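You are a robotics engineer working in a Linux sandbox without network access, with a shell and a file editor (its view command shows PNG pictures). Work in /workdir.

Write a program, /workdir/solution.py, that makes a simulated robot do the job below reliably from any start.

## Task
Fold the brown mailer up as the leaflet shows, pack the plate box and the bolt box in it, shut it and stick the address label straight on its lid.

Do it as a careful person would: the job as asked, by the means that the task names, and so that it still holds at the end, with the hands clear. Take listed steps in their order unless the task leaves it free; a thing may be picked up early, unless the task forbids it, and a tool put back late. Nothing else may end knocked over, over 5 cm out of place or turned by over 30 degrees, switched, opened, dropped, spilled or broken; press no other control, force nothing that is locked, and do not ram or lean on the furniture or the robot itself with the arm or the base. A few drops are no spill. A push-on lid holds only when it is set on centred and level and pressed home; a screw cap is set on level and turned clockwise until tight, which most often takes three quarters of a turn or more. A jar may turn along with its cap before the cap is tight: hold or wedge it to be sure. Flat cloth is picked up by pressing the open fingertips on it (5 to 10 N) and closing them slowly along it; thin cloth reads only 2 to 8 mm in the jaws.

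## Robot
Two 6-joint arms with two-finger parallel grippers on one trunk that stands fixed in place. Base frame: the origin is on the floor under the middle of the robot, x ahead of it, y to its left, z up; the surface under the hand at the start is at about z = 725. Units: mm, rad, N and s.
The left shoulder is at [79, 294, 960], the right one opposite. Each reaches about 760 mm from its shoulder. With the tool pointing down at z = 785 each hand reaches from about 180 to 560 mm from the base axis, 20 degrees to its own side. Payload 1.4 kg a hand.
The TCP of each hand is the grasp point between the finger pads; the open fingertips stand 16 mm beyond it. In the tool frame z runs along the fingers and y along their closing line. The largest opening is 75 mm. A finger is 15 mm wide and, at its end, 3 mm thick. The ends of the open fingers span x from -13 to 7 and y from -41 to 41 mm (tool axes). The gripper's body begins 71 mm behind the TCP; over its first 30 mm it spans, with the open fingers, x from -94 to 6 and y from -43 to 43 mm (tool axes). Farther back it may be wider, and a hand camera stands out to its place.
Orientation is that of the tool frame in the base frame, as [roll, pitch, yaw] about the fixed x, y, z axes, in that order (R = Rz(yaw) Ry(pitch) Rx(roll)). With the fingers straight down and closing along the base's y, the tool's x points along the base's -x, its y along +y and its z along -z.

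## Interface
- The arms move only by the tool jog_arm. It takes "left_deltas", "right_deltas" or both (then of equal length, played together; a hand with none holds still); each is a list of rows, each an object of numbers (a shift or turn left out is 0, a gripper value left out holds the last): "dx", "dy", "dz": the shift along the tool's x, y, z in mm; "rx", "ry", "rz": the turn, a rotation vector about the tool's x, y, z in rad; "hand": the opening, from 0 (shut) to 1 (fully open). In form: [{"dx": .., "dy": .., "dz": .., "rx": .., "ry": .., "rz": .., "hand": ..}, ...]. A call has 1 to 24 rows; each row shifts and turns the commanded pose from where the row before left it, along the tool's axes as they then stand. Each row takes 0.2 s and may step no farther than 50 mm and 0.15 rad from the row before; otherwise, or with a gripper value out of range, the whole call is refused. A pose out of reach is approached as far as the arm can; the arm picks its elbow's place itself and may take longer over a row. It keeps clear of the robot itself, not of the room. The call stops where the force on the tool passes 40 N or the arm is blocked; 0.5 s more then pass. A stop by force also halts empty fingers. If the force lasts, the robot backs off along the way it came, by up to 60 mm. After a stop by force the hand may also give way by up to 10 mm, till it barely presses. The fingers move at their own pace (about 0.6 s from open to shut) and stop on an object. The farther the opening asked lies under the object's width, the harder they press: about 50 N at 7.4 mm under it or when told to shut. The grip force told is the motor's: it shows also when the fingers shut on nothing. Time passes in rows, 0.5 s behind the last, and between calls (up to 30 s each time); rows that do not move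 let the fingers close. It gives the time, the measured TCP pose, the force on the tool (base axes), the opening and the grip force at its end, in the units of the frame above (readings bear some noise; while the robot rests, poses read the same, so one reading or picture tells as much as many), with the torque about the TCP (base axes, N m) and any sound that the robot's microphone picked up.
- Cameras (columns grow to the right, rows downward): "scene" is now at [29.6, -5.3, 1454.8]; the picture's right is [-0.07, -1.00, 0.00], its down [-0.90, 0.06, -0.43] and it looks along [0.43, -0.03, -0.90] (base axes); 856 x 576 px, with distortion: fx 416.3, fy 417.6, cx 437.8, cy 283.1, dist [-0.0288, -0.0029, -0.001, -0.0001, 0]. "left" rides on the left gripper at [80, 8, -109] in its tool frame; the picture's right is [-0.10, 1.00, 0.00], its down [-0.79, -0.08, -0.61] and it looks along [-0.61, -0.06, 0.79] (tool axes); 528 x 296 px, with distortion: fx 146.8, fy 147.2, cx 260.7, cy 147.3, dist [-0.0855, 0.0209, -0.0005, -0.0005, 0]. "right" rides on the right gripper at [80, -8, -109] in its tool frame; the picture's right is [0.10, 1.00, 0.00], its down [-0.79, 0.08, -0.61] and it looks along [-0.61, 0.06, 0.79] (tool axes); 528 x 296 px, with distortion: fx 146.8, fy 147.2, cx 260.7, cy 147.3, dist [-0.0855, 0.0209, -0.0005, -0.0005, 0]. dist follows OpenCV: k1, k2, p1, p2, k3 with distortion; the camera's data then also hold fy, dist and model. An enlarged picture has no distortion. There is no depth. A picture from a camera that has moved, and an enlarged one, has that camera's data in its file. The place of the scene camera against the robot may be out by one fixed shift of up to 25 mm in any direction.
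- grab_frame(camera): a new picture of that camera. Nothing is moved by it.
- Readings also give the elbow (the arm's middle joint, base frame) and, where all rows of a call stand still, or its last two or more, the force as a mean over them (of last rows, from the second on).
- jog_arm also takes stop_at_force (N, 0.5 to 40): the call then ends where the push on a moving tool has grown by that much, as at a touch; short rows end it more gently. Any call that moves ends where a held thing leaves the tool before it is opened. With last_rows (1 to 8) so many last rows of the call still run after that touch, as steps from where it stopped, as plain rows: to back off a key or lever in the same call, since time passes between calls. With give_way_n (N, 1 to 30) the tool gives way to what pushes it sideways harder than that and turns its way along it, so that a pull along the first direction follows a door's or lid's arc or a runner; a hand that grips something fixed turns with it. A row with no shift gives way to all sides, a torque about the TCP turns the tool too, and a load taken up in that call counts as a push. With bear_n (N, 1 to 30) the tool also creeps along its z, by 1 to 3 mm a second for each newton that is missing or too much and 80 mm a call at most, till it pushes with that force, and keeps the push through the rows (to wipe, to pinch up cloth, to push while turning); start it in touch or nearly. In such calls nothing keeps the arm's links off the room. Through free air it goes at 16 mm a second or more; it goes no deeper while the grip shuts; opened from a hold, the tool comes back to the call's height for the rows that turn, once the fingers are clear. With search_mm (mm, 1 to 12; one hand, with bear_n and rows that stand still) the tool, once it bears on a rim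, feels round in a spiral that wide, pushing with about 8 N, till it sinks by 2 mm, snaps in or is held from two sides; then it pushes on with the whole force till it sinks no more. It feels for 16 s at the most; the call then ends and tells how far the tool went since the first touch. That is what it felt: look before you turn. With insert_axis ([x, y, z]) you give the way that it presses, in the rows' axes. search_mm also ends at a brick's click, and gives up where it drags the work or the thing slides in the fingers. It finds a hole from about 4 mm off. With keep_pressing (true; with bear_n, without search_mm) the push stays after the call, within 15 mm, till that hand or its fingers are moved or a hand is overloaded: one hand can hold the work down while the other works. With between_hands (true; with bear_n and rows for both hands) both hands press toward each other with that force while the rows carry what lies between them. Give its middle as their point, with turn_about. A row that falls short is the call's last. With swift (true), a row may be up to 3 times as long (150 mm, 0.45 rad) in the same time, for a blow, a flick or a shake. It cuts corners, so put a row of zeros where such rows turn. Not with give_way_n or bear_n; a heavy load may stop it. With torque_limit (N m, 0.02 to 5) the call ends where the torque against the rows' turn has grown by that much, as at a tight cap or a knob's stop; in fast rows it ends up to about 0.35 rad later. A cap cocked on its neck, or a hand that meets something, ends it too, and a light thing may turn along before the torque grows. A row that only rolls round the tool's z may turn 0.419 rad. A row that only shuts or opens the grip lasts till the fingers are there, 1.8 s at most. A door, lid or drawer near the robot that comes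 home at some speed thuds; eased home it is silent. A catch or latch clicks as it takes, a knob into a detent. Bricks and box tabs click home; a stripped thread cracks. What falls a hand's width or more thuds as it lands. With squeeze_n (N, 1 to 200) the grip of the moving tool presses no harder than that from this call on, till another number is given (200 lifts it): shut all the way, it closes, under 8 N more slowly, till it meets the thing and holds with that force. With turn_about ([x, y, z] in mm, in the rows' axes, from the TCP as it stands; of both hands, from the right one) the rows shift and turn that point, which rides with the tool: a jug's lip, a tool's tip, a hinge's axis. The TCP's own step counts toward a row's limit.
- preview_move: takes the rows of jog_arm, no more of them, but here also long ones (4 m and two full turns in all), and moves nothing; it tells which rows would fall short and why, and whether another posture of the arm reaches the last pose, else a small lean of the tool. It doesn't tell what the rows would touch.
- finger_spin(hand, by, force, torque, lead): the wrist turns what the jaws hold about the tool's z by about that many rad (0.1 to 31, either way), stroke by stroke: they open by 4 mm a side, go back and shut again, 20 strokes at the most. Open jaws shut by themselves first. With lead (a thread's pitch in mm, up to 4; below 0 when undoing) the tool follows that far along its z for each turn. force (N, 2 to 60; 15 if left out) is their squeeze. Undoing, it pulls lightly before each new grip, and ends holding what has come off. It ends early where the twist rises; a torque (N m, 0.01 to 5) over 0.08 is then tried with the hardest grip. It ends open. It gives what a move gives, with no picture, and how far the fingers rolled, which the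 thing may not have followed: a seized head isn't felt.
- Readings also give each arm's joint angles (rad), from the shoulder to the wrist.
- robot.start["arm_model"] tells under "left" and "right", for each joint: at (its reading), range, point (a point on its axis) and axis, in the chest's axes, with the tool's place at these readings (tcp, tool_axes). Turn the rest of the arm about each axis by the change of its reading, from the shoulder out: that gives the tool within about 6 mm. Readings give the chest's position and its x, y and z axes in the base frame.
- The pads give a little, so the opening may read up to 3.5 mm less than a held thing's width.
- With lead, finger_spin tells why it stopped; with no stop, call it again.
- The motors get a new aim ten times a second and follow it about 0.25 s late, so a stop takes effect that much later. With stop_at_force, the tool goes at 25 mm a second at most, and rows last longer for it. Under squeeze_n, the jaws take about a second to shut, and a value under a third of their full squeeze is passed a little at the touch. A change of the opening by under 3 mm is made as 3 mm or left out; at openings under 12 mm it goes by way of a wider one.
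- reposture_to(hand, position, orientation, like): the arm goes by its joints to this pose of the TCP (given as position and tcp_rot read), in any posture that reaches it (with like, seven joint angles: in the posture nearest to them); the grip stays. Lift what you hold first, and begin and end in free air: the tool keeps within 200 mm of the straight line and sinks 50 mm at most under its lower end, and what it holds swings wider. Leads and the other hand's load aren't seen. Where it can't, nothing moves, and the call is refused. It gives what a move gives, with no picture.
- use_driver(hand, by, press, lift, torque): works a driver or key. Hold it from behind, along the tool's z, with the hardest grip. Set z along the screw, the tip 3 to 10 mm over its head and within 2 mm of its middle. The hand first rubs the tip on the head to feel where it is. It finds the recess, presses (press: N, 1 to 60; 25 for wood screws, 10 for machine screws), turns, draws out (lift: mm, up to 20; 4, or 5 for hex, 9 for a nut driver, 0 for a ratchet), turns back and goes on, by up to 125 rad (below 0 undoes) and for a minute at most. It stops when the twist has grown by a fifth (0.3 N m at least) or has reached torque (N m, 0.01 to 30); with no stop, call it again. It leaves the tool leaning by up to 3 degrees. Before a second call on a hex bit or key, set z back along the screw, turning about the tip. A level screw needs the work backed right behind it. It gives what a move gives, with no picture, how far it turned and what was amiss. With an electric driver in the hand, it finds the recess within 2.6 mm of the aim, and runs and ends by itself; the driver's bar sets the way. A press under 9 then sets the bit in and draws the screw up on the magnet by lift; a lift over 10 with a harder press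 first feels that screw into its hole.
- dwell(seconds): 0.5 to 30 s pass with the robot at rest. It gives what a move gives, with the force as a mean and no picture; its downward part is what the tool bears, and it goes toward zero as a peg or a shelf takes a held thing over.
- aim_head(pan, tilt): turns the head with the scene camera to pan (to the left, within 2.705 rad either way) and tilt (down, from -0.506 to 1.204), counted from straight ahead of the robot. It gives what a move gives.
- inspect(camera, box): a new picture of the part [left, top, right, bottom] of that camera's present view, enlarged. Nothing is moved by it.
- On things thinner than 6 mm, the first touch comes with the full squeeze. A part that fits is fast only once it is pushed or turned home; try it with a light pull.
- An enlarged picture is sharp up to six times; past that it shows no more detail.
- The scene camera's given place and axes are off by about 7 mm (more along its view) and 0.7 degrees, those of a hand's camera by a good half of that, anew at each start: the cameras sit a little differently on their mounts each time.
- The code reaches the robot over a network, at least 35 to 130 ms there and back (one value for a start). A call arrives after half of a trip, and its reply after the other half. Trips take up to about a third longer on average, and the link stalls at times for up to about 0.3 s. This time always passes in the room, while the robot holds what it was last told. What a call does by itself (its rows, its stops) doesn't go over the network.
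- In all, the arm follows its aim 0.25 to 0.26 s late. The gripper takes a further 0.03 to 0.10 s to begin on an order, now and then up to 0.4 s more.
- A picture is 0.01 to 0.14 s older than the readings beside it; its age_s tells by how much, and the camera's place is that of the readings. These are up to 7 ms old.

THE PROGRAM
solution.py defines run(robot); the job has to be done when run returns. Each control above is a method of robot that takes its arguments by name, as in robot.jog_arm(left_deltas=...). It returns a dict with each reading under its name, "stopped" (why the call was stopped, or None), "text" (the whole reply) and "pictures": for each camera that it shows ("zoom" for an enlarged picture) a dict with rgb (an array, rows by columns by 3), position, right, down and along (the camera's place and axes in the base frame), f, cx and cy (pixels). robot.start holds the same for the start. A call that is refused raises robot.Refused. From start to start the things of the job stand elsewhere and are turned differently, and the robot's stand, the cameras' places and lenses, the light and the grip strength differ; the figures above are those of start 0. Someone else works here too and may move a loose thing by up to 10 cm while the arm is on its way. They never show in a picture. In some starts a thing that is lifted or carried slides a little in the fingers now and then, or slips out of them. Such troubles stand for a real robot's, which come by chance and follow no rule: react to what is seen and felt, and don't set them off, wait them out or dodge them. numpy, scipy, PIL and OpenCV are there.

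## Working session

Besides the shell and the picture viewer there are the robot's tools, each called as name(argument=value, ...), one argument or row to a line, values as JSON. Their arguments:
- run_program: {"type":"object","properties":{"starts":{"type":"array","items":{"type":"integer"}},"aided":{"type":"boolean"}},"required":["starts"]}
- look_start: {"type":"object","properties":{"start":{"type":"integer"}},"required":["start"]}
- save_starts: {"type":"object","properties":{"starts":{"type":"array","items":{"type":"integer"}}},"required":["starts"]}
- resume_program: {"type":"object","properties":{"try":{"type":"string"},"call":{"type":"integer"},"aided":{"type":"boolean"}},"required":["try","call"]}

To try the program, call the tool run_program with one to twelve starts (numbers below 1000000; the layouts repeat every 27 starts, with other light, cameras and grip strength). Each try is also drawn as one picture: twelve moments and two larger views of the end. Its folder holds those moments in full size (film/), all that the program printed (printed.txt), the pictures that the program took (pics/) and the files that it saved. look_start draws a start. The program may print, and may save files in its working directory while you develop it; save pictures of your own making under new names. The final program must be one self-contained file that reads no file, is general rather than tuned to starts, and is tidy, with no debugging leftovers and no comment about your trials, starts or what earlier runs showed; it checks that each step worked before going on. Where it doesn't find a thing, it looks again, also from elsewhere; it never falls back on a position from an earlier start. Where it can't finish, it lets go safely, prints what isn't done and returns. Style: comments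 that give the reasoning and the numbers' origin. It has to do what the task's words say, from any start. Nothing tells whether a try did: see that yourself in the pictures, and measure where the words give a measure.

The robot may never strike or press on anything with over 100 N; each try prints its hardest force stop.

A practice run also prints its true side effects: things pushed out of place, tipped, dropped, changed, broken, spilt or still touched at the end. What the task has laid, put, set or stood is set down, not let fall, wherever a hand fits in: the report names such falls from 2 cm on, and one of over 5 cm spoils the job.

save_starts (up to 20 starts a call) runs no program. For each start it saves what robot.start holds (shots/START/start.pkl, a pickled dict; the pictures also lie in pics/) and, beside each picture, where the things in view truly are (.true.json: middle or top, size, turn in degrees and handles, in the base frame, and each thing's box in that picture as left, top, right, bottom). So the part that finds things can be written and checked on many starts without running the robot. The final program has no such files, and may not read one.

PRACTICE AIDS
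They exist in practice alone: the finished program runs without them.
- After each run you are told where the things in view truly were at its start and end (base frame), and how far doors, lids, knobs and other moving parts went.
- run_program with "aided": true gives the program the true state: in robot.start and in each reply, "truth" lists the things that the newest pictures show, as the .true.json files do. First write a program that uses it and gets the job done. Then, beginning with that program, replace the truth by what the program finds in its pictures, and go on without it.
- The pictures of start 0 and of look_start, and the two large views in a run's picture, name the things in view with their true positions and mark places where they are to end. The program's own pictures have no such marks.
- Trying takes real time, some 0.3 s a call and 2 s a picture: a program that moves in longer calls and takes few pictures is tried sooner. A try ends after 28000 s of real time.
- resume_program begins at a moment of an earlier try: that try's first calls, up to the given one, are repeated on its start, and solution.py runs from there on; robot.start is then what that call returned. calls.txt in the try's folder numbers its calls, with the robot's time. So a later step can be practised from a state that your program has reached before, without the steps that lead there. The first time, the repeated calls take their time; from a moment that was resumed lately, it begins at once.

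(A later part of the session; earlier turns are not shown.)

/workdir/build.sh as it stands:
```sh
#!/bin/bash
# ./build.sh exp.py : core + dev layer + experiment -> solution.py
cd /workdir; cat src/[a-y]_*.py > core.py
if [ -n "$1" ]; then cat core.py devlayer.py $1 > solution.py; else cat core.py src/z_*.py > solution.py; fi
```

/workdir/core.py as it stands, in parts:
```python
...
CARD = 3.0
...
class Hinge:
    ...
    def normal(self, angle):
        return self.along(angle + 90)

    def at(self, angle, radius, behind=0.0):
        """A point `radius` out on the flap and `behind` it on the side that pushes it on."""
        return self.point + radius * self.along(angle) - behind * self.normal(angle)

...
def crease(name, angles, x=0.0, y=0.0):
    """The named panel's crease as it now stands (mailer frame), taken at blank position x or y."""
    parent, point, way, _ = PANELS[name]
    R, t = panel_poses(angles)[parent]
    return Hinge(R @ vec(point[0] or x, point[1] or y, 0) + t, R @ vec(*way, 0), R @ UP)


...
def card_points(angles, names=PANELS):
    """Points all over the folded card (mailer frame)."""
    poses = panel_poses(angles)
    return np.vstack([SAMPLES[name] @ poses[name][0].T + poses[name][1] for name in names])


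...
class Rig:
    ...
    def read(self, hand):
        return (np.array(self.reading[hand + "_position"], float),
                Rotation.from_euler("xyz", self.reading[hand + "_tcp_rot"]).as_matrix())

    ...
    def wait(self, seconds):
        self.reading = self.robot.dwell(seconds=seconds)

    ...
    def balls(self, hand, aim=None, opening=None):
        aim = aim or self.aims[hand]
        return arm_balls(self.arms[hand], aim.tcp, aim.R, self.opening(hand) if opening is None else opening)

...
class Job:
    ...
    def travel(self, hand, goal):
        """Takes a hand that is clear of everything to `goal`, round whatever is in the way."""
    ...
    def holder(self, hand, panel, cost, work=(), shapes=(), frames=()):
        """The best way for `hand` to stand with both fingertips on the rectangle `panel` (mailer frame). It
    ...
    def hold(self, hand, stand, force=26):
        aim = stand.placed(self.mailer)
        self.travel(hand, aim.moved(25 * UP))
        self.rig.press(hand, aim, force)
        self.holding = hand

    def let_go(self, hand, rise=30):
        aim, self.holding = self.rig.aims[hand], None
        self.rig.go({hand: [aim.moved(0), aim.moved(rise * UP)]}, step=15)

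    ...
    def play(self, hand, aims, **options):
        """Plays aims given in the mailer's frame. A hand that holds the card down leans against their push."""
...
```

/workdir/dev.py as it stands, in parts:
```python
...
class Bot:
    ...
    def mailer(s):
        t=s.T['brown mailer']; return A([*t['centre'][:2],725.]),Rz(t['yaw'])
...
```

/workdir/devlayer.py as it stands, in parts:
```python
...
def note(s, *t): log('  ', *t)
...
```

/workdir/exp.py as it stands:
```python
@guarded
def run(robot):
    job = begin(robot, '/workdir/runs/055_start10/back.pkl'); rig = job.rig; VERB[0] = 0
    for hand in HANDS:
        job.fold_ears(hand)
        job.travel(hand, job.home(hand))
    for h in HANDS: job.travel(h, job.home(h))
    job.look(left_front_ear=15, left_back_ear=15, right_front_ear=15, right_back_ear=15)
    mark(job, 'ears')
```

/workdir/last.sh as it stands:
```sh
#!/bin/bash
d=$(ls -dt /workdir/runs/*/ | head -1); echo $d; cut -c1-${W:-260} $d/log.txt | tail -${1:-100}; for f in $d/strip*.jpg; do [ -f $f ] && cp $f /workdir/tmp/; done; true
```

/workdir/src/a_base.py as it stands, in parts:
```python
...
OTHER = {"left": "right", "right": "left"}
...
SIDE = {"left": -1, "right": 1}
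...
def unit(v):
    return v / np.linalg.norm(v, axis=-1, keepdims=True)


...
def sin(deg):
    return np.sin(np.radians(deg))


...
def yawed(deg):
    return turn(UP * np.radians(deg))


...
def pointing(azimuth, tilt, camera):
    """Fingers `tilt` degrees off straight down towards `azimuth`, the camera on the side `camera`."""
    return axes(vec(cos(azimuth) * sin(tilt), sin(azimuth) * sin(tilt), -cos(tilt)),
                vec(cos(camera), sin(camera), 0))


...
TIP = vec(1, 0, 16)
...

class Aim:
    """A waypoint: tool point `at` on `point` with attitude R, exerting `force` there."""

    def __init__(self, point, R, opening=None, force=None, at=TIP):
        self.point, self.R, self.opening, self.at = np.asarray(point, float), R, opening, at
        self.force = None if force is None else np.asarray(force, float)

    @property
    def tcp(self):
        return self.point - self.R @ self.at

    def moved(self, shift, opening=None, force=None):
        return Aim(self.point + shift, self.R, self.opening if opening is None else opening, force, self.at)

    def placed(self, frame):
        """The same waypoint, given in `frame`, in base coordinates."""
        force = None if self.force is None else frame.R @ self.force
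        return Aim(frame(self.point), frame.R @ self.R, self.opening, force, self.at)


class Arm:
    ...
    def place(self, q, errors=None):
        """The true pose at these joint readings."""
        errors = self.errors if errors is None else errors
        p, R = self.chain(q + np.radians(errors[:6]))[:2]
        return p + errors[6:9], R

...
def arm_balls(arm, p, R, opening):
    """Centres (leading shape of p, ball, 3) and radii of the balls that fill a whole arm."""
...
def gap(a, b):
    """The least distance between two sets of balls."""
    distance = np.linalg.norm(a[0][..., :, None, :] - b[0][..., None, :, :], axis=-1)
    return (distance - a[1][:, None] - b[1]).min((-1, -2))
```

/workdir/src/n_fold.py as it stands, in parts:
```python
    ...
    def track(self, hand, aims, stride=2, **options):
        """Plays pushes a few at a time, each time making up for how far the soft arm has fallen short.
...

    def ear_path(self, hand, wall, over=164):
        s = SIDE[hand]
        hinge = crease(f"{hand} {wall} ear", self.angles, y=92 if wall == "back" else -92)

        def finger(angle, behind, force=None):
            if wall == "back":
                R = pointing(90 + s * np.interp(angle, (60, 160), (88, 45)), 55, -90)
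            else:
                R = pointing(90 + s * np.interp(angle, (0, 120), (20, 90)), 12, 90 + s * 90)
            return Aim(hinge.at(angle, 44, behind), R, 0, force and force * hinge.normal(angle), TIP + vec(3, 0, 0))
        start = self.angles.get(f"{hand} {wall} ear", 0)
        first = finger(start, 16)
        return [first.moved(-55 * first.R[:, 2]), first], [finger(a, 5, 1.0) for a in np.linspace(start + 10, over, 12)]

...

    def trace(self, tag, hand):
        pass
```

```bash
cd /workdir && cat src/d_see.py
```

```text
# ---------------------------------------------------------------- pictures

class View:
    """A picture with its camera. `balls` are the parts of the robot that may hide things in it."""

    def __init__(self, picture, balls, error=(np.eye(3), np.zeros(3))):
        rgb = cv2.GaussianBlur(picture["rgb"].astype(np.float32), (0, 0), 0.7)
        total = rgb.sum(-1) + 30
        # Card differs from table and robot by its warm hue, in shadows too; its faces differ by light.
        self.rgb, self.warm, self.light = rgb, (rgb[..., 0] - rgb[..., 2]) / total, np.log(total)
        self.size = vec(rgb.shape[1], rgb.shape[0])
        u, _, v = np.linalg.svd(np.column_stack([picture[k] for k in ("right", "down", "along")]))
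        self.told = np.array(picture["position"], float), u @ v
        self.eye, self.R, self.balls = error[0] @ self.told[0] + error[1], error[0] @ self.told[1], balls
        self.focal, self.centre = vec(picture["f"], picture.get("fy", picture["f"])), vec(picture["cx"], picture["cy"])
        self.dist = np.array(picture.get("dist", np.zeros(5)), float)

    def project(self, points):
        p = (points - self.eye) @ self.R
        x, y = np.moveaxis(p[..., :2] / np.maximum(p[..., 2:], 1e-3), -1, 0)
        k1, k2, p1, p2, k3 = self.dist
        r2 = x * x + y * y
        g = 1 + np.minimum(r2, 6) * (k1 + np.minimum(r2, 6) * k2)
        bent = np.stack([x * g + 2 * p1 * x * y + p2 * (r2 + 2 * x * x), y * g + p1 * (r2 + 2 * y * y) + 2 * p2 * x * y], -1)
        return np.clip(self.centre + self.focal * bent, -9999, 9999)

    def rays(self, pixels):
        seen = (np.asarray(pixels, float).reshape(-1, 1, 2) - self.centre) / self.focal
        flat = cv2.undistortPointsIter(seen, np.eye(3), self.dist, None, None, (3, 30, 1e-6)).reshape(-1, 2)
        return unit(np.c_[flat, np.ones(len(flat))] @ self.R.T)

    def on_level(self, pixels, z):
        rays = self.rays(pixels)
        return self.eye + rays * ((z - self.eye[2]) / rays[:, 2:])

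    def sample(self, image, pixels):
        """The image's values at pixels of shape (rows, columns, 2)."""
        return cv2.remap(image, pixels.astype(np.float32), None, cv2.INTER_LINEAR, borderMode=cv2.BORDER_REPLICATE)

    def shows(self, points, margin=4):
        """Which points lie in the picture, with no part of the robot before them."""
        pixels, sight = self.project(points), points - self.eye
        inside = ((pixels > 4) & (pixels < self.size - 5)).all(-1) & (sight @ self.R[:, 2] > 15)
        centres, radii = self.balls[0] - self.eye, self.balls[1] + margin
        far = np.linalg.norm(centres, axis=1) > radii + 12      # the camera's own housing hides nothing
        centres, radii, length = centres[far], radii[far], np.linalg.norm(sight, axis=-1)[:, None]
        along = np.clip(sight @ centres.T / length, 0, length)
        squared = (centres ** 2).sum(1) - 2 * along * (sight @ centres.T / length) + along ** 2
        return inside & (squared > radii ** 2).all(1)

    def move(self, shift, rotation):
        self.eye, self.R = self.eye + shift, turn(rotation) @ self.R

    def error(self):
        """The rigid motion from where the camera was said to be to where it is now taken to be."""
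        Q = self.R @ self.told[1].T
        return Q, self.eye - Q @ self.told[0]

    def gradient(self, points, normals):
        """How the points' pictures move along the picture's `normals` per mm in space."""
        steps = self.project(points[:, None] + 0.1 * np.eye(3)) - self.project(points)[:, None]
        return (steps * normals[:, None]).sum(-1) / 0.1

    def profiles(self, image, pixels, normals, reach):
        """The image's slope across edges, from `reach` pixels inside to as many outside."""
        across = np.arange(-reach - 1, reach + 2)[:, None] * normals[:, None]
        along = normals[:, None, ::-1] * (1, -1)
        values = sum(self.sample(image, pixels[:, None] + across + k * along) for k in (-1.5, 0, 1.5)) / 3
        return values[:, 2:] - values[:, :-2]


def peaks(strength, reach):
    """The place (pixels from the middle) and height of the best peak in each row, near ones preferred."""
    offsets = np.arange(-reach, reach + 1)
    top = np.zeros_like(strength)
    top[:, 1:-1] = strength[:, 1:-1] * (strength[:, 1:-1] >= np.maximum(strength[:, :-2], strength[:, 2:]))
    best = np.clip((np.minimum(top, 4) * np.exp(-0.7 * (offsets / reach) ** 2)).argmax(1), 1, 2 * reach - 1)
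    a, b, c = (strength[np.arange(len(best)), best + k] for k in (-1, 0, 1))
    return offsets[best] + np.clip(0.5 * (c - a) / np.maximum(2 * b - a - c, 1e-6), -1, 1), top[np.arange(len(best)), best]


# ---------------------------------------------------------------- seeing the mailer

NAMES = list(PANELS)
CREASES = NAMES[1:]


def _outlines(pitch=5):
    """Points along every panel's outline: panel, place, outward direction; and the panels as a map."""
    rows, chart = [], np.zeros((len(NAMES), 900, 1000), np.uint8)
    for i, name in enumerate(NAMES):
        outline = np.array(PANELS[name][3], float)
        cv2.fillPoly(chart[i], [np.round((outline + (250, 135)) * 2).astype(np.int32)], 1)
        sense = np.sign(cv2.contourArea(outline.astype(np.float32), True))
        for a, b in zip(outline, np.roll(outline, -1, 0)):
            count = int(np.linalg.norm(b - a) / pitch) + 1
            out = sense * unit(b - a)[::-1] * (1, -1)
            rows += [(i, *(a + (b - a) * (k + 0.5) / count), 0, *out, 0) for k in range(count)]
    rows = np.array(rows)
    return rows[:, 0].astype(int), rows[:, 1:4], rows[:, 4:], chart


RIM_PANEL, RIM_POINT, RIM_OUT, CHART = _outlines()
# CARRIES[i, j]: turning crease j moves panel i.
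CARRIES = np.zeros((len(NAMES), len(NAMES)), bool)
for _i, _name in enumerate(NAMES[1:], 1):
    CARRIES[_i] = CARRIES[NAMES.index(PANELS[_name][0])] | (np.arange(len(NAMES)) == _i)


class Card:
    """The mailer in a given place and shape, as a camera would see it."""

    def __init__(self, frame, angles):
        poses = panel_poses(angles)
        self.frame, self.angles = frame, angles
        self.R = np.array([frame.R @ poses[name][0] for name in NAMES])
        self.t = np.array([frame(poses[name][1]) for name in NAMES])

    def cast(self, eye, rays):
        """Distances along the rays to every panel (inf for a miss), as rays by panels."""
        origin = np.einsum("pji,pj->pi", self.R, eye - self.t)
        way = np.einsum("pji,nj->npi", self.R, rays)
        distance = -origin[:, 2] / (way[..., 2] + 1e-12)
        cell = np.clip((origin[:, :2] + way[..., :2] * distance[..., None] + (250, 135)) * 2 + 0.5, 0, (999, 899)).astype(int)
        hit = CHART[np.arange(len(NAMES)), cell[..., 1], cell[..., 0]] * (distance > 0)
        return np.where(hit, distance, np.inf)

    def rim(self, view):
        """The outline points that show as edges: their numbers, places, pixels and outward normals
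        in the picture, and whether other card lies behind them."""
        R = self.R[RIM_PANEL]
        points = np.einsum("nij,nj->ni", R, RIM_POINT) + self.t[RIM_PANEL]
        out, face = np.einsum("nij,nj->ni", R, RIM_OUT), R[..., 2]
        rays = unit(points - view.eye)
        aside = unit(np.cross(rays, np.cross(face, out)) + 1e-9)
        aside *= np.sign((aside * out).sum(1, keepdims=True))
        # Of the card's two faces, the one that reaches farther out makes the outline.
        points = points + CARD / 2 * np.sign((aside * face).sum(1, keepdims=True)) * face
        length = np.linalg.norm(points - view.eye, axis=1)
        keep = np.flatnonzero(view.shows(points) & (np.abs((rays * face).sum(1)) > 0.08))
        points, aside, length, panel = points[keep], aside[keep], length[keep], RIM_PANEL[keep]
        inside = self.cast(view.eye, unit(points - 2.5 * aside - view.eye))
        inside[np.arange(len(keep)), panel] = np.inf
        outside = self.cast(view.eye, unit(points + 3 * aside - view.eye))
        behind, depth = outside.argmin(1), outside.min(1)
        flush = (np.abs(depth - length) < 12) & (np.abs((self.R[behind, :, 2] * face[keep]).sum(1)) > 0.9)
        good = (inside.min(1) > length - 5) & (depth > length - 8) & ~flush & ((behind != panel) | np.isinf(depth))
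        keep, points, aside = keep[good], points[good], aside[good]
        pixels = view.project(points)
        along = unit(view.project(points + np.cross(face, out)[keep]) - pixels + 1e-9)
        normals = along[:, ::-1] * (1, -1)
        normals *= np.sign(((view.project(points + aside) - pixels) * normals).sum(1, keepdims=True))
        return keep, points, pixels, normals, np.isfinite(depth[good])

    def edges(self, view, reach):
        """The rim, and for each of its points how edge-like the picture is along its normal (1: just so)."""
        keep, points, pixels, normals, on_card = self.rim(view)
        if not len(keep):
            return keep, points, normals, np.zeros((0, 2 * reach + 1))
        # Across a card's edge the hue falls by about 0.08 within two pixels, the light changes by 10 % or more.
        hue = -view.profiles(view.warm, pixels, normals, reach) / 0.025
        light = np.abs(view.profiles(view.light, pixels, normals, reach)) / 0.05
        return keep, points, normals, np.where(on_card[:, None], np.minimum(light, 2 + 0.1 * light), hue)

    def motion(self, keep, points):
        """How the points move with x, y, yaw and each crease angle (mm per mm or degree)."""
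        axis = np.array([self.R[i] @ vec(PANELS[n][2][1], -PANELS[n][2][0], 0) for i, n in enumerate(CREASES, 1)])
        pivot = np.array([self.R[i] @ vec(*PANELS[n][1], 0) + self.t[i] for i, n in enumerate(CREASES, 1)])
        folds = np.cross(axis, points[:, None] - pivot) * CARRIES[RIM_PANEL[keep], 1:, None]
        spin = np.cross(UP, points - self.frame.origin)[:, None]
        return np.concatenate([np.tile(np.eye(3)[:2], (len(keep), 1, 1)), np.radians(spin), np.radians(folds)], 1)


def fit_card(views, card, slack, reaches=(16, 12, 8, 5, 4, 3, 3)):
    """Fits place and shape of the card, and the cameras' poses, to the edges in the views.
    `slack` gives how uncertain each is: "place" and "camera" as (mm, degrees), creases in degrees.
    Returns the card, the share of its outline that was found, and the remaining covariance."""
    mm, deg = slack.get("place", (0, 0))
    prior = [mm, mm, deg] + [slack.get(name, 0) for name in CREASES]
    own = len(prior)
    prior = np.array(prior + list(np.repeat(slack.get("camera", (0, 0)), 3)) * len(views), float) + 1e-4
    moved = np.zeros(len(prior))
    for reach in reaches:
        rows, errors, found = [], [], []
        for i, view in enumerate(views):
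            keep, points, normals, strength = card.edges(view, reach)
            offset, height = peaks(strength, reach)
            slope = view.gradient(points, normals)
            row = np.zeros((len(keep), len(prior)))
            row[:, :own] = (card.motion(keep, points) * slope[:, None]).sum(-1)
            row[:, own + 6 * i:own + 6 * i + 6] = np.c_[-slope, np.radians(np.cross(slope, points - view.eye))]
            # The outline is known to about 1 mm, and its picture to half a pixel.
            noise = np.hypot(0.5, np.linalg.norm(slope, axis=1))
            rows.append((row / noise[:, None])[height > 1])
            errors.append((offset / noise)[height > 1])
            found.append((height > 1) & (np.abs(offset) < 1.5 * noise))
        rows, errors, step = np.vstack(rows), np.concatenate(errors), np.zeros(len(prior))
        for scale in np.linspace(max(reach / 2, 1), max(reach / 6, 0.8), 4):
            # Neighbouring points err together, so four of them count as one.
            weight = 0.25 / (1 + ((errors - rows @ step) / scale) ** 2) ** 2
            normal = (rows.T * weight) @ rows + np.diag(prior ** -2.0)
            step = np.linalg.solve(normal, (rows.T * weight) @ errors - moved / prior ** 2)
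        moved += step
        frame = Frame(card.frame.origin + vec(*step[:2], 0), card.frame.yaw + step[2])
        card = Card(frame, {n: card.angles.get(n, 0.0) + d for n, d in zip(CREASES, step[3:])})
        for view, part in zip(views, step[own:].reshape(-1, 6)):
            view.move(part[:3], np.radians(part[3:]))
    found = np.concatenate(found)
    return card, found.sum() / (len(found) + 10), np.linalg.inv(normal)


class Map:
    """A view redrawn as if from straight above, for things at height z; rows run along x, columns along y."""

    LOW, HIGH = vec(140, -700), vec(900, 800)

    def __init__(self, view, z, cell):
        self.cell, self.z = cell, z
        x, y = np.meshgrid(*[np.arange(a, b, cell) for a, b in zip(self.LOW, self.HIGH)], indexing="ij")
        self.points = np.stack([x, y, 0 * x + z], -1)
        pixels = view.project(self.points)
        self.rgb, self.warm = view.sample(view.rgb, pixels), view.sample(view.warm, pixels)
        self.seen = view.shows(self.points.reshape(-1, 3)).reshape(x.shape)
        # Most of what lies before the robot is bare table, which gives the camera's colour cast.
        middle = self.seen & (x > 320) & (x < 680) & (np.abs(y) < 550)
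        self.table_warm = np.percentile(self.warm[middle], 35)
        self.table_rgb = np.median(self.rgb[middle & (np.abs(self.warm - self.table_warm) < 0.02)], 0)


def locate_card(view, angles, z):
    """Searches the whole table for the card in the given shape, by its brown outline."""
    chart = Map(view, z + CARD, 4)
    warm = chart.warm - chart.table_warm
    brown = (np.clip(warm / 0.03 - 2, -1, 1) * chart.seen * (warm < 0.25)).astype(np.float32)
    best, half = (-np.inf,), 100
    for yaw in range(-180, 180, 4):
        points = Frame(vec(400, 0, z), yaw)(card_points(angles))
        shadow = view.on_level(view.project(points), z + CARD)[:, :2] - (400, 0)
        mask = np.zeros((2 * half + 1,) * 2, np.uint8)
        mask[tuple(np.clip(np.round(shadow / chart.cell).astype(int) + half, 0, 2 * half).T)] = 1
        mask = cv2.morphologyEx(mask, cv2.MORPH_CLOSE, np.ones((6, 6)))
        kernel = 2.0 * mask - cv2.dilate(mask, np.ones((13, 13)))
        score = cv2.filter2D(brown, -1, kernel.astype(np.float32), borderType=cv2.BORDER_CONSTANT) / np.abs(kernel).sum()
        cell = np.unravel_index(score.argmax(), score.shape)
        if score[cell] > best[0]:
            best = score[cell], Frame(chart.points[cell] - CARD * UP, yaw)
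    return best


class Calibration:
    """Finds the errors of both arms' readings from hand pictures of the flat blank. The blank's own place
    is part of the answer, so that hands and scene camera end up in one frame."""

    def __init__(self, rig, frame):
        self.rig, self.first, self.shots = rig, frame, []
        self.slack = np.r_[Arm.SLACK, Arm.SLACK, 15, 15, 1]
        self.found = np.zeros(len(self.slack))

    def frame(self, found=None):
        x, y, yaw = (self.found if found is None else found)[-3:]
        return Frame(self.first.origin + vec(x, y, 0), self.first.yaw + yaw)

    def errors(self, hand, found):
        return found[:-3].reshape(2, -1)[HANDS.index(hand)]

    def add_view(self, hand, view, covariance):
        """Adds a hand picture whose pose has been fitted to the blank."""
        read, eye, R = self.rig.read(hand), self.frame().local(view.eye), self.frame().R.T @ view.R
        # Play in the joints adds about half a millimetre and a fifth of a degree to the picture's own doubt.
        white = np.linalg.inv(np.linalg.cholesky(covariance + np.diag(np.repeat((0.5, 0.2), 3) ** 2)))

        def miss(found):
            (Q, t), frame = self.rig.camera_error(hand, read, self.errors(hand, found)), self.frame(found)
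            return white @ np.r_[frame(eye) - Q @ view.told[0] - t, np.degrees(rotvec(frame.R @ R @ (Q @ view.told[1]).T))]
        return self.add(miss)

    def add_touch(self, hand):
        """Adds that the hand's fingertips now stand on the blank."""
        read = self.rig.read(hand)

        def miss(found):
            p, R = self.rig.arms[hand].true(*read, self.errors(hand, found))
            return vec(((p + R @ TIP)[2] - self.first.origin[2] - CARD) / 0.5)
        return self.add(miss)

    def add(self, miss):
        """Takes in a function that gives a measurement's misses in standard deviations."""
        here = miss(self.found)
        self.shots.append((miss, np.array([miss(self.found + 0.01 * d) - here for d in np.diag(self.slack)]).T / 0.01))
        slopes = np.vstack([slope for _, slope in self.shots])
        for scale in (50, 10, 6, 6):
            misses = [miss(self.found) for miss, _ in self.shots]
            weight = np.concatenate([0 * m + 1 / (1 + m @ m / scale ** 2) for m in misses])
            step = np.linalg.solve((slopes.T * weight) @ slopes + np.eye(len(self.slack)),
                                   (slopes.T * weight) @ np.concatenate(misses) + self.found / self.slack)
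            self.found = self.found - step * self.slack
        for hand in HANDS:
            self.rig.arms[hand].errors = self.errors(hand, self.found)
        return np.array([np.linalg.norm(m) for m in misses])
```

```bash
cd /workdir && python3 - <<'EOF'
import re
s=open('src/n_fold.py').read()
a=s.index('    def ear_path'); b=s.index('    def trace')
new='''    def pusher(self, hand, stations):
        """Aims for a shut fingertip at each station (point, push, the card's shape there; mailer frame).
        Of all chains of attitudes, it takes the one that keeps best clear of card, things and joint limits."""
        rig, R = self.rig, self.mailer.R @ ATTITUDES
        other, links, total = rig.balls(OTHER[hand]), [], None
        for k, (point, push, shape) in enumerate(stations):
            tree = cKDTree(np.vstack([self.mailer(card_points(shape)), *self.things.values()]))
            cost = np.zeros(len(R))
            # The first station must also be open to a hand that comes in along its fingers.
            for back in (0,) if k else (0, 25, 55):
                tcp = self.mailer(point) - np.einsum("nij,nj->ni", R, leading(ATTITUDES, push)) - back * R[..., 2]
                margin = rig.margin(hand, tcp, R)
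                cost += np.where(margin > 0.08, (40 * np.maximum(0.35 - margin, 0)) ** 2, np.inf)
                good = np.isfinite(cost)
                centres, radii = balls = arm_balls(rig.arms[hand], tcp[good], R[good], 0)
                free = np.minimum(tree.query(centres, distance_upper_bound=70)[0], centres[..., 2] - self.table) - radii
                # The farther a part is from the fingertip, the less sure its place.
                need = np.minimum(0.35 * (np.linalg.norm(centres - self.mailer(point), axis=-1) - 10), 25)
                cost[good] += np.maximum(need - free, 0).max(1) ** 2 + np.maximum(45 - gap(balls, other), 0) ** 2
            if k:
                ways = total + SWING_COST
                links.append(ways.argmin(1))
                cost += ways.min(1)
            total = cost
        chain = [total.argmin()]
        for link in links[::-1]:
            chain.insert(0, link[chain[0]])
        self.note(f"pusher cost {total.min():.0f}", *[f"{np.degrees(np.arctan2(*R[1::-1, 2])):.0f}/{np.degrees(np.arccos(-R[2, 2])):.0f}/{np.degrees(np.arctan2(*R[1::-1, 0])):.0f}" for R in ATTITUDES[chain]])
        return [Aim(point, R, 0, push, leading(R, push)) for (point, push, _), R in zip(stations, ATTITUDES[chain])]

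    def push_flap(self, hand, name, over, radius, force, **where):
        """Pushes a standing flap to the angle `over`, keeps it there till the crease has set, and backs out."""
        hinge, start = crease(name, self.angles, **where), self.angles.get(name, 0)
        stations = [(hinge.at(start, radius, 14), 1e-3 * hinge.normal(start), self.angles)]
        stations += [(hinge.at(a, radius, CARD / 2), force * hinge.normal(a), {**self.angles, name: a})
                     for a in np.linspace(start + 5, over, int((over - start) / 14) + 2)]
        first, *arc = self.pusher(hand, stations)
        clear = first.moved(-55 * first.R[:, 2])
        self.travel(hand, clear.placed(self.mailer))
        self.play(hand, [first], step=15)
        self.track(hand, arc, 3, step=12)
        self.rig.wait(5)
        self.play(hand, [a.moved(0) for a in arc[::-1]] + [first, clear], step=25)
        self.angles[name] = 0.57 * over
        self.trace("done", hand)

    def fold_ears(self, hand):
        s = SIDE[hand]
        flap = (112, 240, -56, 56) if s < 0 else (-240, -112, -56, 56)
        self.hold(OTHER[hand], self.holder(OTHER[hand], flap, lambda x, y: -abs(x)), 20)
        for wall, y in (("back", 92), ("front", -92)):
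            self.push_flap(hand, f"{hand} {wall} ear", 160, 44, 1.0, y=y)
        self.let_go(OTHER[hand])

'''
open('src/n_fold.py','w').write(s[:a]+new+s[b:])
s=open('src/a_base.py').read()
s=s.replace('''class Aim:
''','''def leading(R, push):
    """The point of the shut fingertips (12 by 5 mm) that comes first in the direction `push`."""
    return TIP + np.clip(unit(push) @ R / 0.3, -1, 1) * (6, 2.5, 0)


def _attitudes(step=13):
    tilts = np.arange(0, 80, step)
    ways = [(a, t) for t in tilts for a in np.linspace(0, 360, int(360 * sin(t) / step) + 1, endpoint=False)]
    return np.array([pointing(a, t, a) @ yawed(roll) for a, t in ways for roll in range(0, 360, 20)])


# All attitudes with the fingers pointing below the level, and what it costs to swing from one to another.
ATTITUDES = _attitudes()
SWING = np.degrees(np.arccos(np.clip((np.inner(*[ATTITUDES.reshape(-1, 9).astype(np.float32)] * 2) - 1) / 2, -1, 1)))
SWING_COST = np.where(SWING < 25, 0.02 * SWING ** 2, np.inf)


class Aim:
''',1)
open('src/a_base.py','w').write(s)
EOF
./build.sh exp.py && time python3 dry.py 10 'WARN|holder|attempt [0-9][0-9]|NEAR|pusher'
```

```text
   holder right free 61 at [228. -17.   3.] z [ -0.   0. -10.] x [-10.   0.   0.]
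   pusher cost 20 0/39/-47 0/39/-47 0/39/-47 0/39/-47 0/39/-47 0/39/-47 28/26/-35 55/26/-26 55/26/-26 55/26/-26 80/39/-18 80/39/-18 80/39/-18 80/39/-18
   pusher cost 24 16/52/-133 16/52/-133 16/52/-133 16/52/-133 16/52/-133 16/52/-133 16/52/-133 16/52/-133 20/39/-135 20/39/-135 0/39/-133 0/39/-133 0/39/-133 0/39/-133
   holder left free 44 at [-232.  -17.    3.] z [  0.   0. -10.] x [10.  0.  0.]
   pusher cost 48 138/65/-127 152/65/-113 152/65/-113 152/65/-113 138/65/-127 131/52/-133 131/52/-133 131/52/-133 131/52/-133 131/52/-133 131/52/-133 131/52/-145 131/52/-145 131/52/-145
   pusher cost 23 160/39/-20 164/52/-47 164/52/-47 164/52/-47 164/52/-47 164/52/-47 180/52/-54 180/52/-54 180/52/-54 180/52/-54 180/52/-54 180/52/-54 180/52/-54 180/52/-54
dry ok 44 calls 155 s; cpu 6.9
real	0m7.274s
user	0m6.934s
sys	0m0.555s
```

```bash
cd /workdir && sed -i 's/flap, lambda x, y: -abs(x)), 20)/flap, lambda x, y: abs(x)), 20)/' src/n_fold.py && ./build.sh exp.py && python3 dry.py 10 'WARN|holder|attempt [0-9][0-9]|NEAR|pusher'
```

```text
   holder right free 15 at [120.  -8.   3.] z [  0.   0. -10.] x [10.  0.  0.]
   pusher cost 28 0/39/-47 0/39/-47 0/39/-47 0/39/-47 0/39/-47 20/39/-46 20/39/-46 20/39/-46 40/39/-42 40/39/-42 49/52/-35 49/52/-35 49/52/-35 65/52/-31
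   pusher cost 24 16/52/-133 16/52/-133 16/52/-133 16/52/-133 16/52/-133 16/52/-133 16/52/-133 16/52/-133 20/39/-135 20/39/-135 0/39/-133 0/39/-133 0/39/-133 0/39/-133
   holder left free 27 at [-160.  -17.    3.] z [  0.   0. -10.] x [10.  0.  0.]
   pusher cost 48 138/65/-127 152/65/-113 152/65/-113 152/65/-113 138/65/-127 131/52/-133 131/52/-133 131/52/-133 131/52/-133 131/52/-133 131/52/-133 131/52/-145 131/52/-145 131/52/-145
   pusher cost 23 160/39/-20 164/52/-47 164/52/-47 164/52/-47 164/52/-47 164/52/-47 180/52/-54 180/52/-54 180/52/-54 180/52/-54 180/52/-54 180/52/-54 180/52/-54 180/52/-54
dry ok 45 calls 160 s; cpu 7.0
```

resume_program(
  try="055_start10",
  call=190,
  aided=true,
)

```text
start 10: the program ran to its end; ended at 477 s after 75 calls; force stops 0; side effects: none; picture: runs/056_start10/film.png
truly, at the start (base frame, mm): brown mailer middle [394.0, 21.0, 726.0], turned -90.0 degrees; plate box middle [336.0, 366.0, 735.0], turned -179.0 degrees; brown mailer inside top [398.0, 21.0, 728.0], turned -90.0 degrees; bolt box middle [536.0, 351.0, 734.0], turned 176.0 degrees; address label middle [570.0, -256.0, 800.0], turned -124.0 degrees; brown mailer left inner wall middle [394.0, 230.0, 726.0], turned to 0.0 degrees (shut 90.0, open 0.0); brown mailer left wall top middle [394.0, 196.0, 726.0], turned to 0.0 degrees (shut 90.0, open 0.0); brown mailer left outer wall middle [394.0, 161.0, 726.0], turned to 0.0 degrees (shut 90.0, open 0.0); brown mailer right front ear middle [302.0, -111.0, 726.0], turned to -0.0 degrees (shut 90.0, open 0.0); brown mailer front wall middle [301.0, 21.0, 726.0], turned to 0.0 degrees (shut 90.0, open 0.0); brown mailer left front ear middle [302.0, 153.0, 726.0], turned to -0.0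 degrees (shut 90.0, open 0.0); brown mailer left back ear middle [486.0, 153.0, 726.0], turned to 0.0 degrees (shut 90.0, open 0.0); brown mailer right outer wall middle [394.0, -119.0, 726.0], turned to 0.0 degrees (shut 90.0, open 0.0); brown mailer right wall top middle [393.0, -154.0, 726.0], turned to 0.0 degrees (shut 90.0, open 0.0); brown mailer right inner wall middle [393.0, -188.0, 726.0], turned to 0.0 degrees (shut 90.0, open 0.0); brown mailer right back ear middle [485.0, -112.0, 726.0], turned to 0.0 degrees (shut 90.0, open 0.0)
truly, at the end (base frame, mm): brown mailer middle [386.0, 15.0, 727.0], turned -91.0 degrees; plate box middle [336.0, 366.0, 735.0], turned -179.0 degrees; brown mailer inside top [390.0, 15.0, 728.0], turned -91.0 degrees; bolt box middle [536.0, 351.0, 734.0], turned 176.0 degrees; address label middle [570.0, -256.0, 800.0], turned -124.0 degrees; brown mailer left inner wall middle [389.0, 224.0, 727.0], turned to 0.0 degrees (shut 90.0, open 0.0); brown mailer left wall top middle [389.0, 190.0, 727.0], turned to 0.3 degrees (shut 90.0, open 0.0); brown mailer right inner wall middle [382.0, -194.0, 727.0], turned to 0.0 degrees (shut 90.0, open 0.0); brown mailer left front ear middle [343.0, 121.0, 764.0], turned to 89.6 degrees (shut 90.0, open 0.0); brown mailer left outer wall middle [388.0, 155.0, 726.0], turned to -0.0 degrees (shut 90.0, open 0.0); brown mailer right wall top middle [383.0, -160.0, 727.0], turned to 0.0 degrees (shut 90.0, open 0.0); brown mailer left lid wing middle [513.0, 133.0, 833.0], turned to 6.9 degrees (shut 90.0, open 0.0); brown mailer left back ear middle [442.0, 118.0, 767.0], turned to 91.8 degrees (shut 90.0, open 0.0); brown mailer right front ear middle [339.0, -89.0, 764.0],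 turned to 90.5 degrees (shut 90.0, open 0.0); brown mailer right outer wall middle [383.0, -125.0, 727.0], turned to 0.0 degrees (shut 90.0, open 0.0); brown mailer right lid wing middle [511.0, -108.0, 831.0], turned to 0.0 degrees (shut 90.0, open 0.0)
truly, parts that move: brown mailer left inner wall turns from 90 (shut) to 0 (open) degrees: 0 at the start, 0 to 0 on the way, 0 at the end; brown mailer left wall top turns from 90 (shut) to 0 (open) degrees: 0 at the start, 0 to 0.3 on the way, 0.3 at the end; brown mailer left outer wall turns from 90 (shut) to 0 (open) degrees: 0 at the start, 0 to 0.4 on the way, -0 at the end; brown mailer right front ear turns from 90 (shut) to 0 (open) degrees: -0 at the start, -1.3 to 154.2 on the way, 90.5 at the end; brown mailer front wall turns from 90 (shut) to 0 (open) degrees: 0 at the start, 0 to 90.3 on the way, 72.1 at the end; brown mailer left front ear turns from 90 (shut) to 0 (open) degrees: -0 at the start, -1.3 to 153 on the way, 89.6 at the end; brown mailer left back ear turns from 90 (shut) to 0 (open) degrees: 0 at the start, -2.6 to 156.2 on the way, 91.8 at the end; brown mailer right outer wall turns from 90 (shut) to 0 (open) degrees: 0 at the start, -0.1 to 2 on the way, 0 at the end
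```

```bash
cd /workdir && W=200 ./last.sh 40 | grep -v travel
```

```text
/workdir/runs/056_start10/
SNAP 0 353s miss [ 1. -1.  1.] bias 1 w0 F[-1.  3. -1.]: Lbe=21 Lwing=7 | [386.0, 15.0, 728.0] yaw -91 tilt 1
SNAP 1 355s miss [ 0. -2.  1.] bias 2 w0 F[-2.  1.  1.]: Lbe=63 Lwing=7 | [386.0, 15.0, 727.0] yaw -91 tilt 0
SNAP 2 356s miss [-1. -2. -0.] bias 1 w0 F[-1. -1. -1.]: Lbe=109 Lwing=7 back=74 | [386.0, 15.0, 727.0] yaw -91 tilt 0
SNAP 3 358s miss [ 1. -3. -3.] bias -0 w0 F[-0. -2.  1.]: Lbe=145 Lwing=7 back=66 | [386.0, 15.0, 727.0] yaw -91 tilt 0
SNAP 4 360s miss [ 2. -2. -1.] bias -1 w0 F[-0.  0. -0.]: Lbe=156 Lwing=7 back=64 | [386.0, 15.0, 726.0] yaw -91 tilt 0
SNAP 5 370s done w0 F[-0.  2. -0.]: Lbe=92 Lwing=7 front=79 | [386.0, 15.0, 727.0] yaw -91 tilt 0
   pusher cost 24 16/52/-133 16/52/-133 16/52/-133 16/52/-133 16/52/-133 16/52/-133 16/52/-133 16/52/-133 20/39/-135 20/39/-135 0/39/-133 0/39/-133 0/39/-133 0/39/-133
SNAP 6 380s miss [ 1.  1. -0.] bias 1 w0 F[-1. -2. -1.]: Lbe=92 Lfe=27 front=89 | [386.0, 15.0, 728.0] yaw -91 tilt 1
SNAP 7 381s miss [ 1.  3. -1.] bias 2 w0 F[-2. -1. -1.]: Lbe=92 Lfe=66 front=89 | [386.0, 15.0, 727.0] yaw -91 tilt 0
SNAP 8 383s miss [-0.  4.  2.] bias 1 w0 F[-1. -1.  1.]: Lbe=92 Lfe=108 front=79 | [386.0, 15.0, 727.0] yaw -91 tilt 0
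SNAP 9 384s miss [2. 5. 2.] bias -2 w0 F[-1. -1.  0.]: Lbe=92 Lfe=144 back=64 front=74 | [386.0, 15.0, 727.0] yaw -91 tilt 0
SNAP 10 385s miss [3. 2. 1.] bias -2 w0 F[-1.  1. -0.]: Lbe=92 Lfe=153 back=64 front=73 | [386.0, 15.0, 727.0] yaw -91 tilt 0
SNAP 11 395s done w0 F[ 1. -1.  1.]: Lfe=90 back=64 front=73 | [386.0, 15.0, 727.0] yaw -91 tilt 0
   holder left free 27 at [-160.  -17.    3.] z [  0.   0. -10.] x [10.  0.  0.]
   pusher cost 48 138/65/-127 152/65/-113 152/65/-113 152/65/-113 138/65/-127 131/52/-133 131/52/-133 131/52/-133 131/52/-133 131/52/-133 131/52/-133 131/52/-145 131/52/-145 131/52/-145
SNAP 12 422s miss [0. 8. 3.] bias -4 w0 F[0. 1. 1.]: Lbe=92 Lfe=90 | [386.0, 15.0, 727.0] yaw -91 tilt 0
SNAP 13 424s miss [-2.  2. -0.] bias -3 w0 F[ 1.  1. -1.]: Lbe=92 Lfe=90 | [386.0, 15.0, 726.0] yaw -91 tilt 0
SNAP 14 426s miss [-2.  3. -3.] bias -1 w0 F[ 0. -1.  1.]: Lbe=92 Lfe=90 | [386.0, 15.0, 726.0] yaw -91 tilt 0
SNAP 15 428s miss [-1. -2. -6.] bias -1 w0 F[ 0. -0.  1.]: Lbe=92 Lfe=90 back=58 | [386.0, 15.0, 726.0] yaw -91 tilt 0
SNAP 16 429s miss [-2. -3. -6.] bias -2 w0 F[ 0. -1.  0.]: Lbe=92 Lfe=90 back=58 | [386.0, 15.0, 726.0] yaw -91 tilt 0
SNAP 17 440s done w0 F[ 0.  1. -1.]: Lbe=92 Lfe=90 | [386.0, 15.0, 726.0] yaw -91 tilt 0
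   pusher cost 23 160/39/-20 164/52/-47 164/52/-47 164/52/-47 164/52/-47 164/52/-47 180/52/-54 180/52/-54 180/52/-54 180/52/-54 180/52/-54 180/52/-54 180/52/-54 180/52/-54
SNAP 18 450s miss [0. 4. 0.] bias 2 w0 F[ 0. -2.  1.]: Lbe=92 Lfe=90 Rfe=22 front=90 | [386.0, 15.0, 727.0] yaw -91 tilt 0
SNAP 19 452s miss [1. 3. 0.] bias 3 w0 F[ 1. -1.  1.]: Lbe=92 Lfe=90 Rfe=70 front=87 | [386.0, 15.0, 727.0] yaw -91 tilt 0
SNAP 20 453s miss [ 1.  4. -1.] bias 1 w0 F[2. 1. 0.]: Lbe=92 Lfe=90 Rfe=109 front=76 | [386.0, 15.0, 726.0] yaw -91 tilt 0
SNAP 21 454s miss [-0.  6.  3.] bias -3 w0 F[ 0.  2. -1.]: Lbe=92 Lfe=90 Rfe=147 front=73 | [386.0, 15.0, 726.0] yaw -91 tilt 0
SNAP 22 455s miss [-2.  2.  3.] bias -4 w0 F[ 1.  2. -0.]: Lbe=92 Lfe=90 Rfe=154 front=72 | [386.0, 15.0, 726.0] yaw -91 tilt 0
SNAP 23 466s done w0 F[-2.  1. -1.]: Lbe=92 Lfe=90 Lwing=7 Rfe=90 front=72 | [386.0, 15.0, 727.0] yaw -91 tilt 0
   look share 0.72 moved [ 0. -1.] 0.0 front=79~0.9 back=63~0.8 lid=-7~1.2 left front ear=88~0.9 left back ear=93~0.7 left wing=9~1.4 right front ear=90~0.8 right back ear=92~2.1
      true Lbe=92 Lfe=90 Lwing=7 Rfe=90 | err [-7.  6.] 0.6 at [386.0, 15.0, 727.0]
MARK ears call 75 (+190)
```

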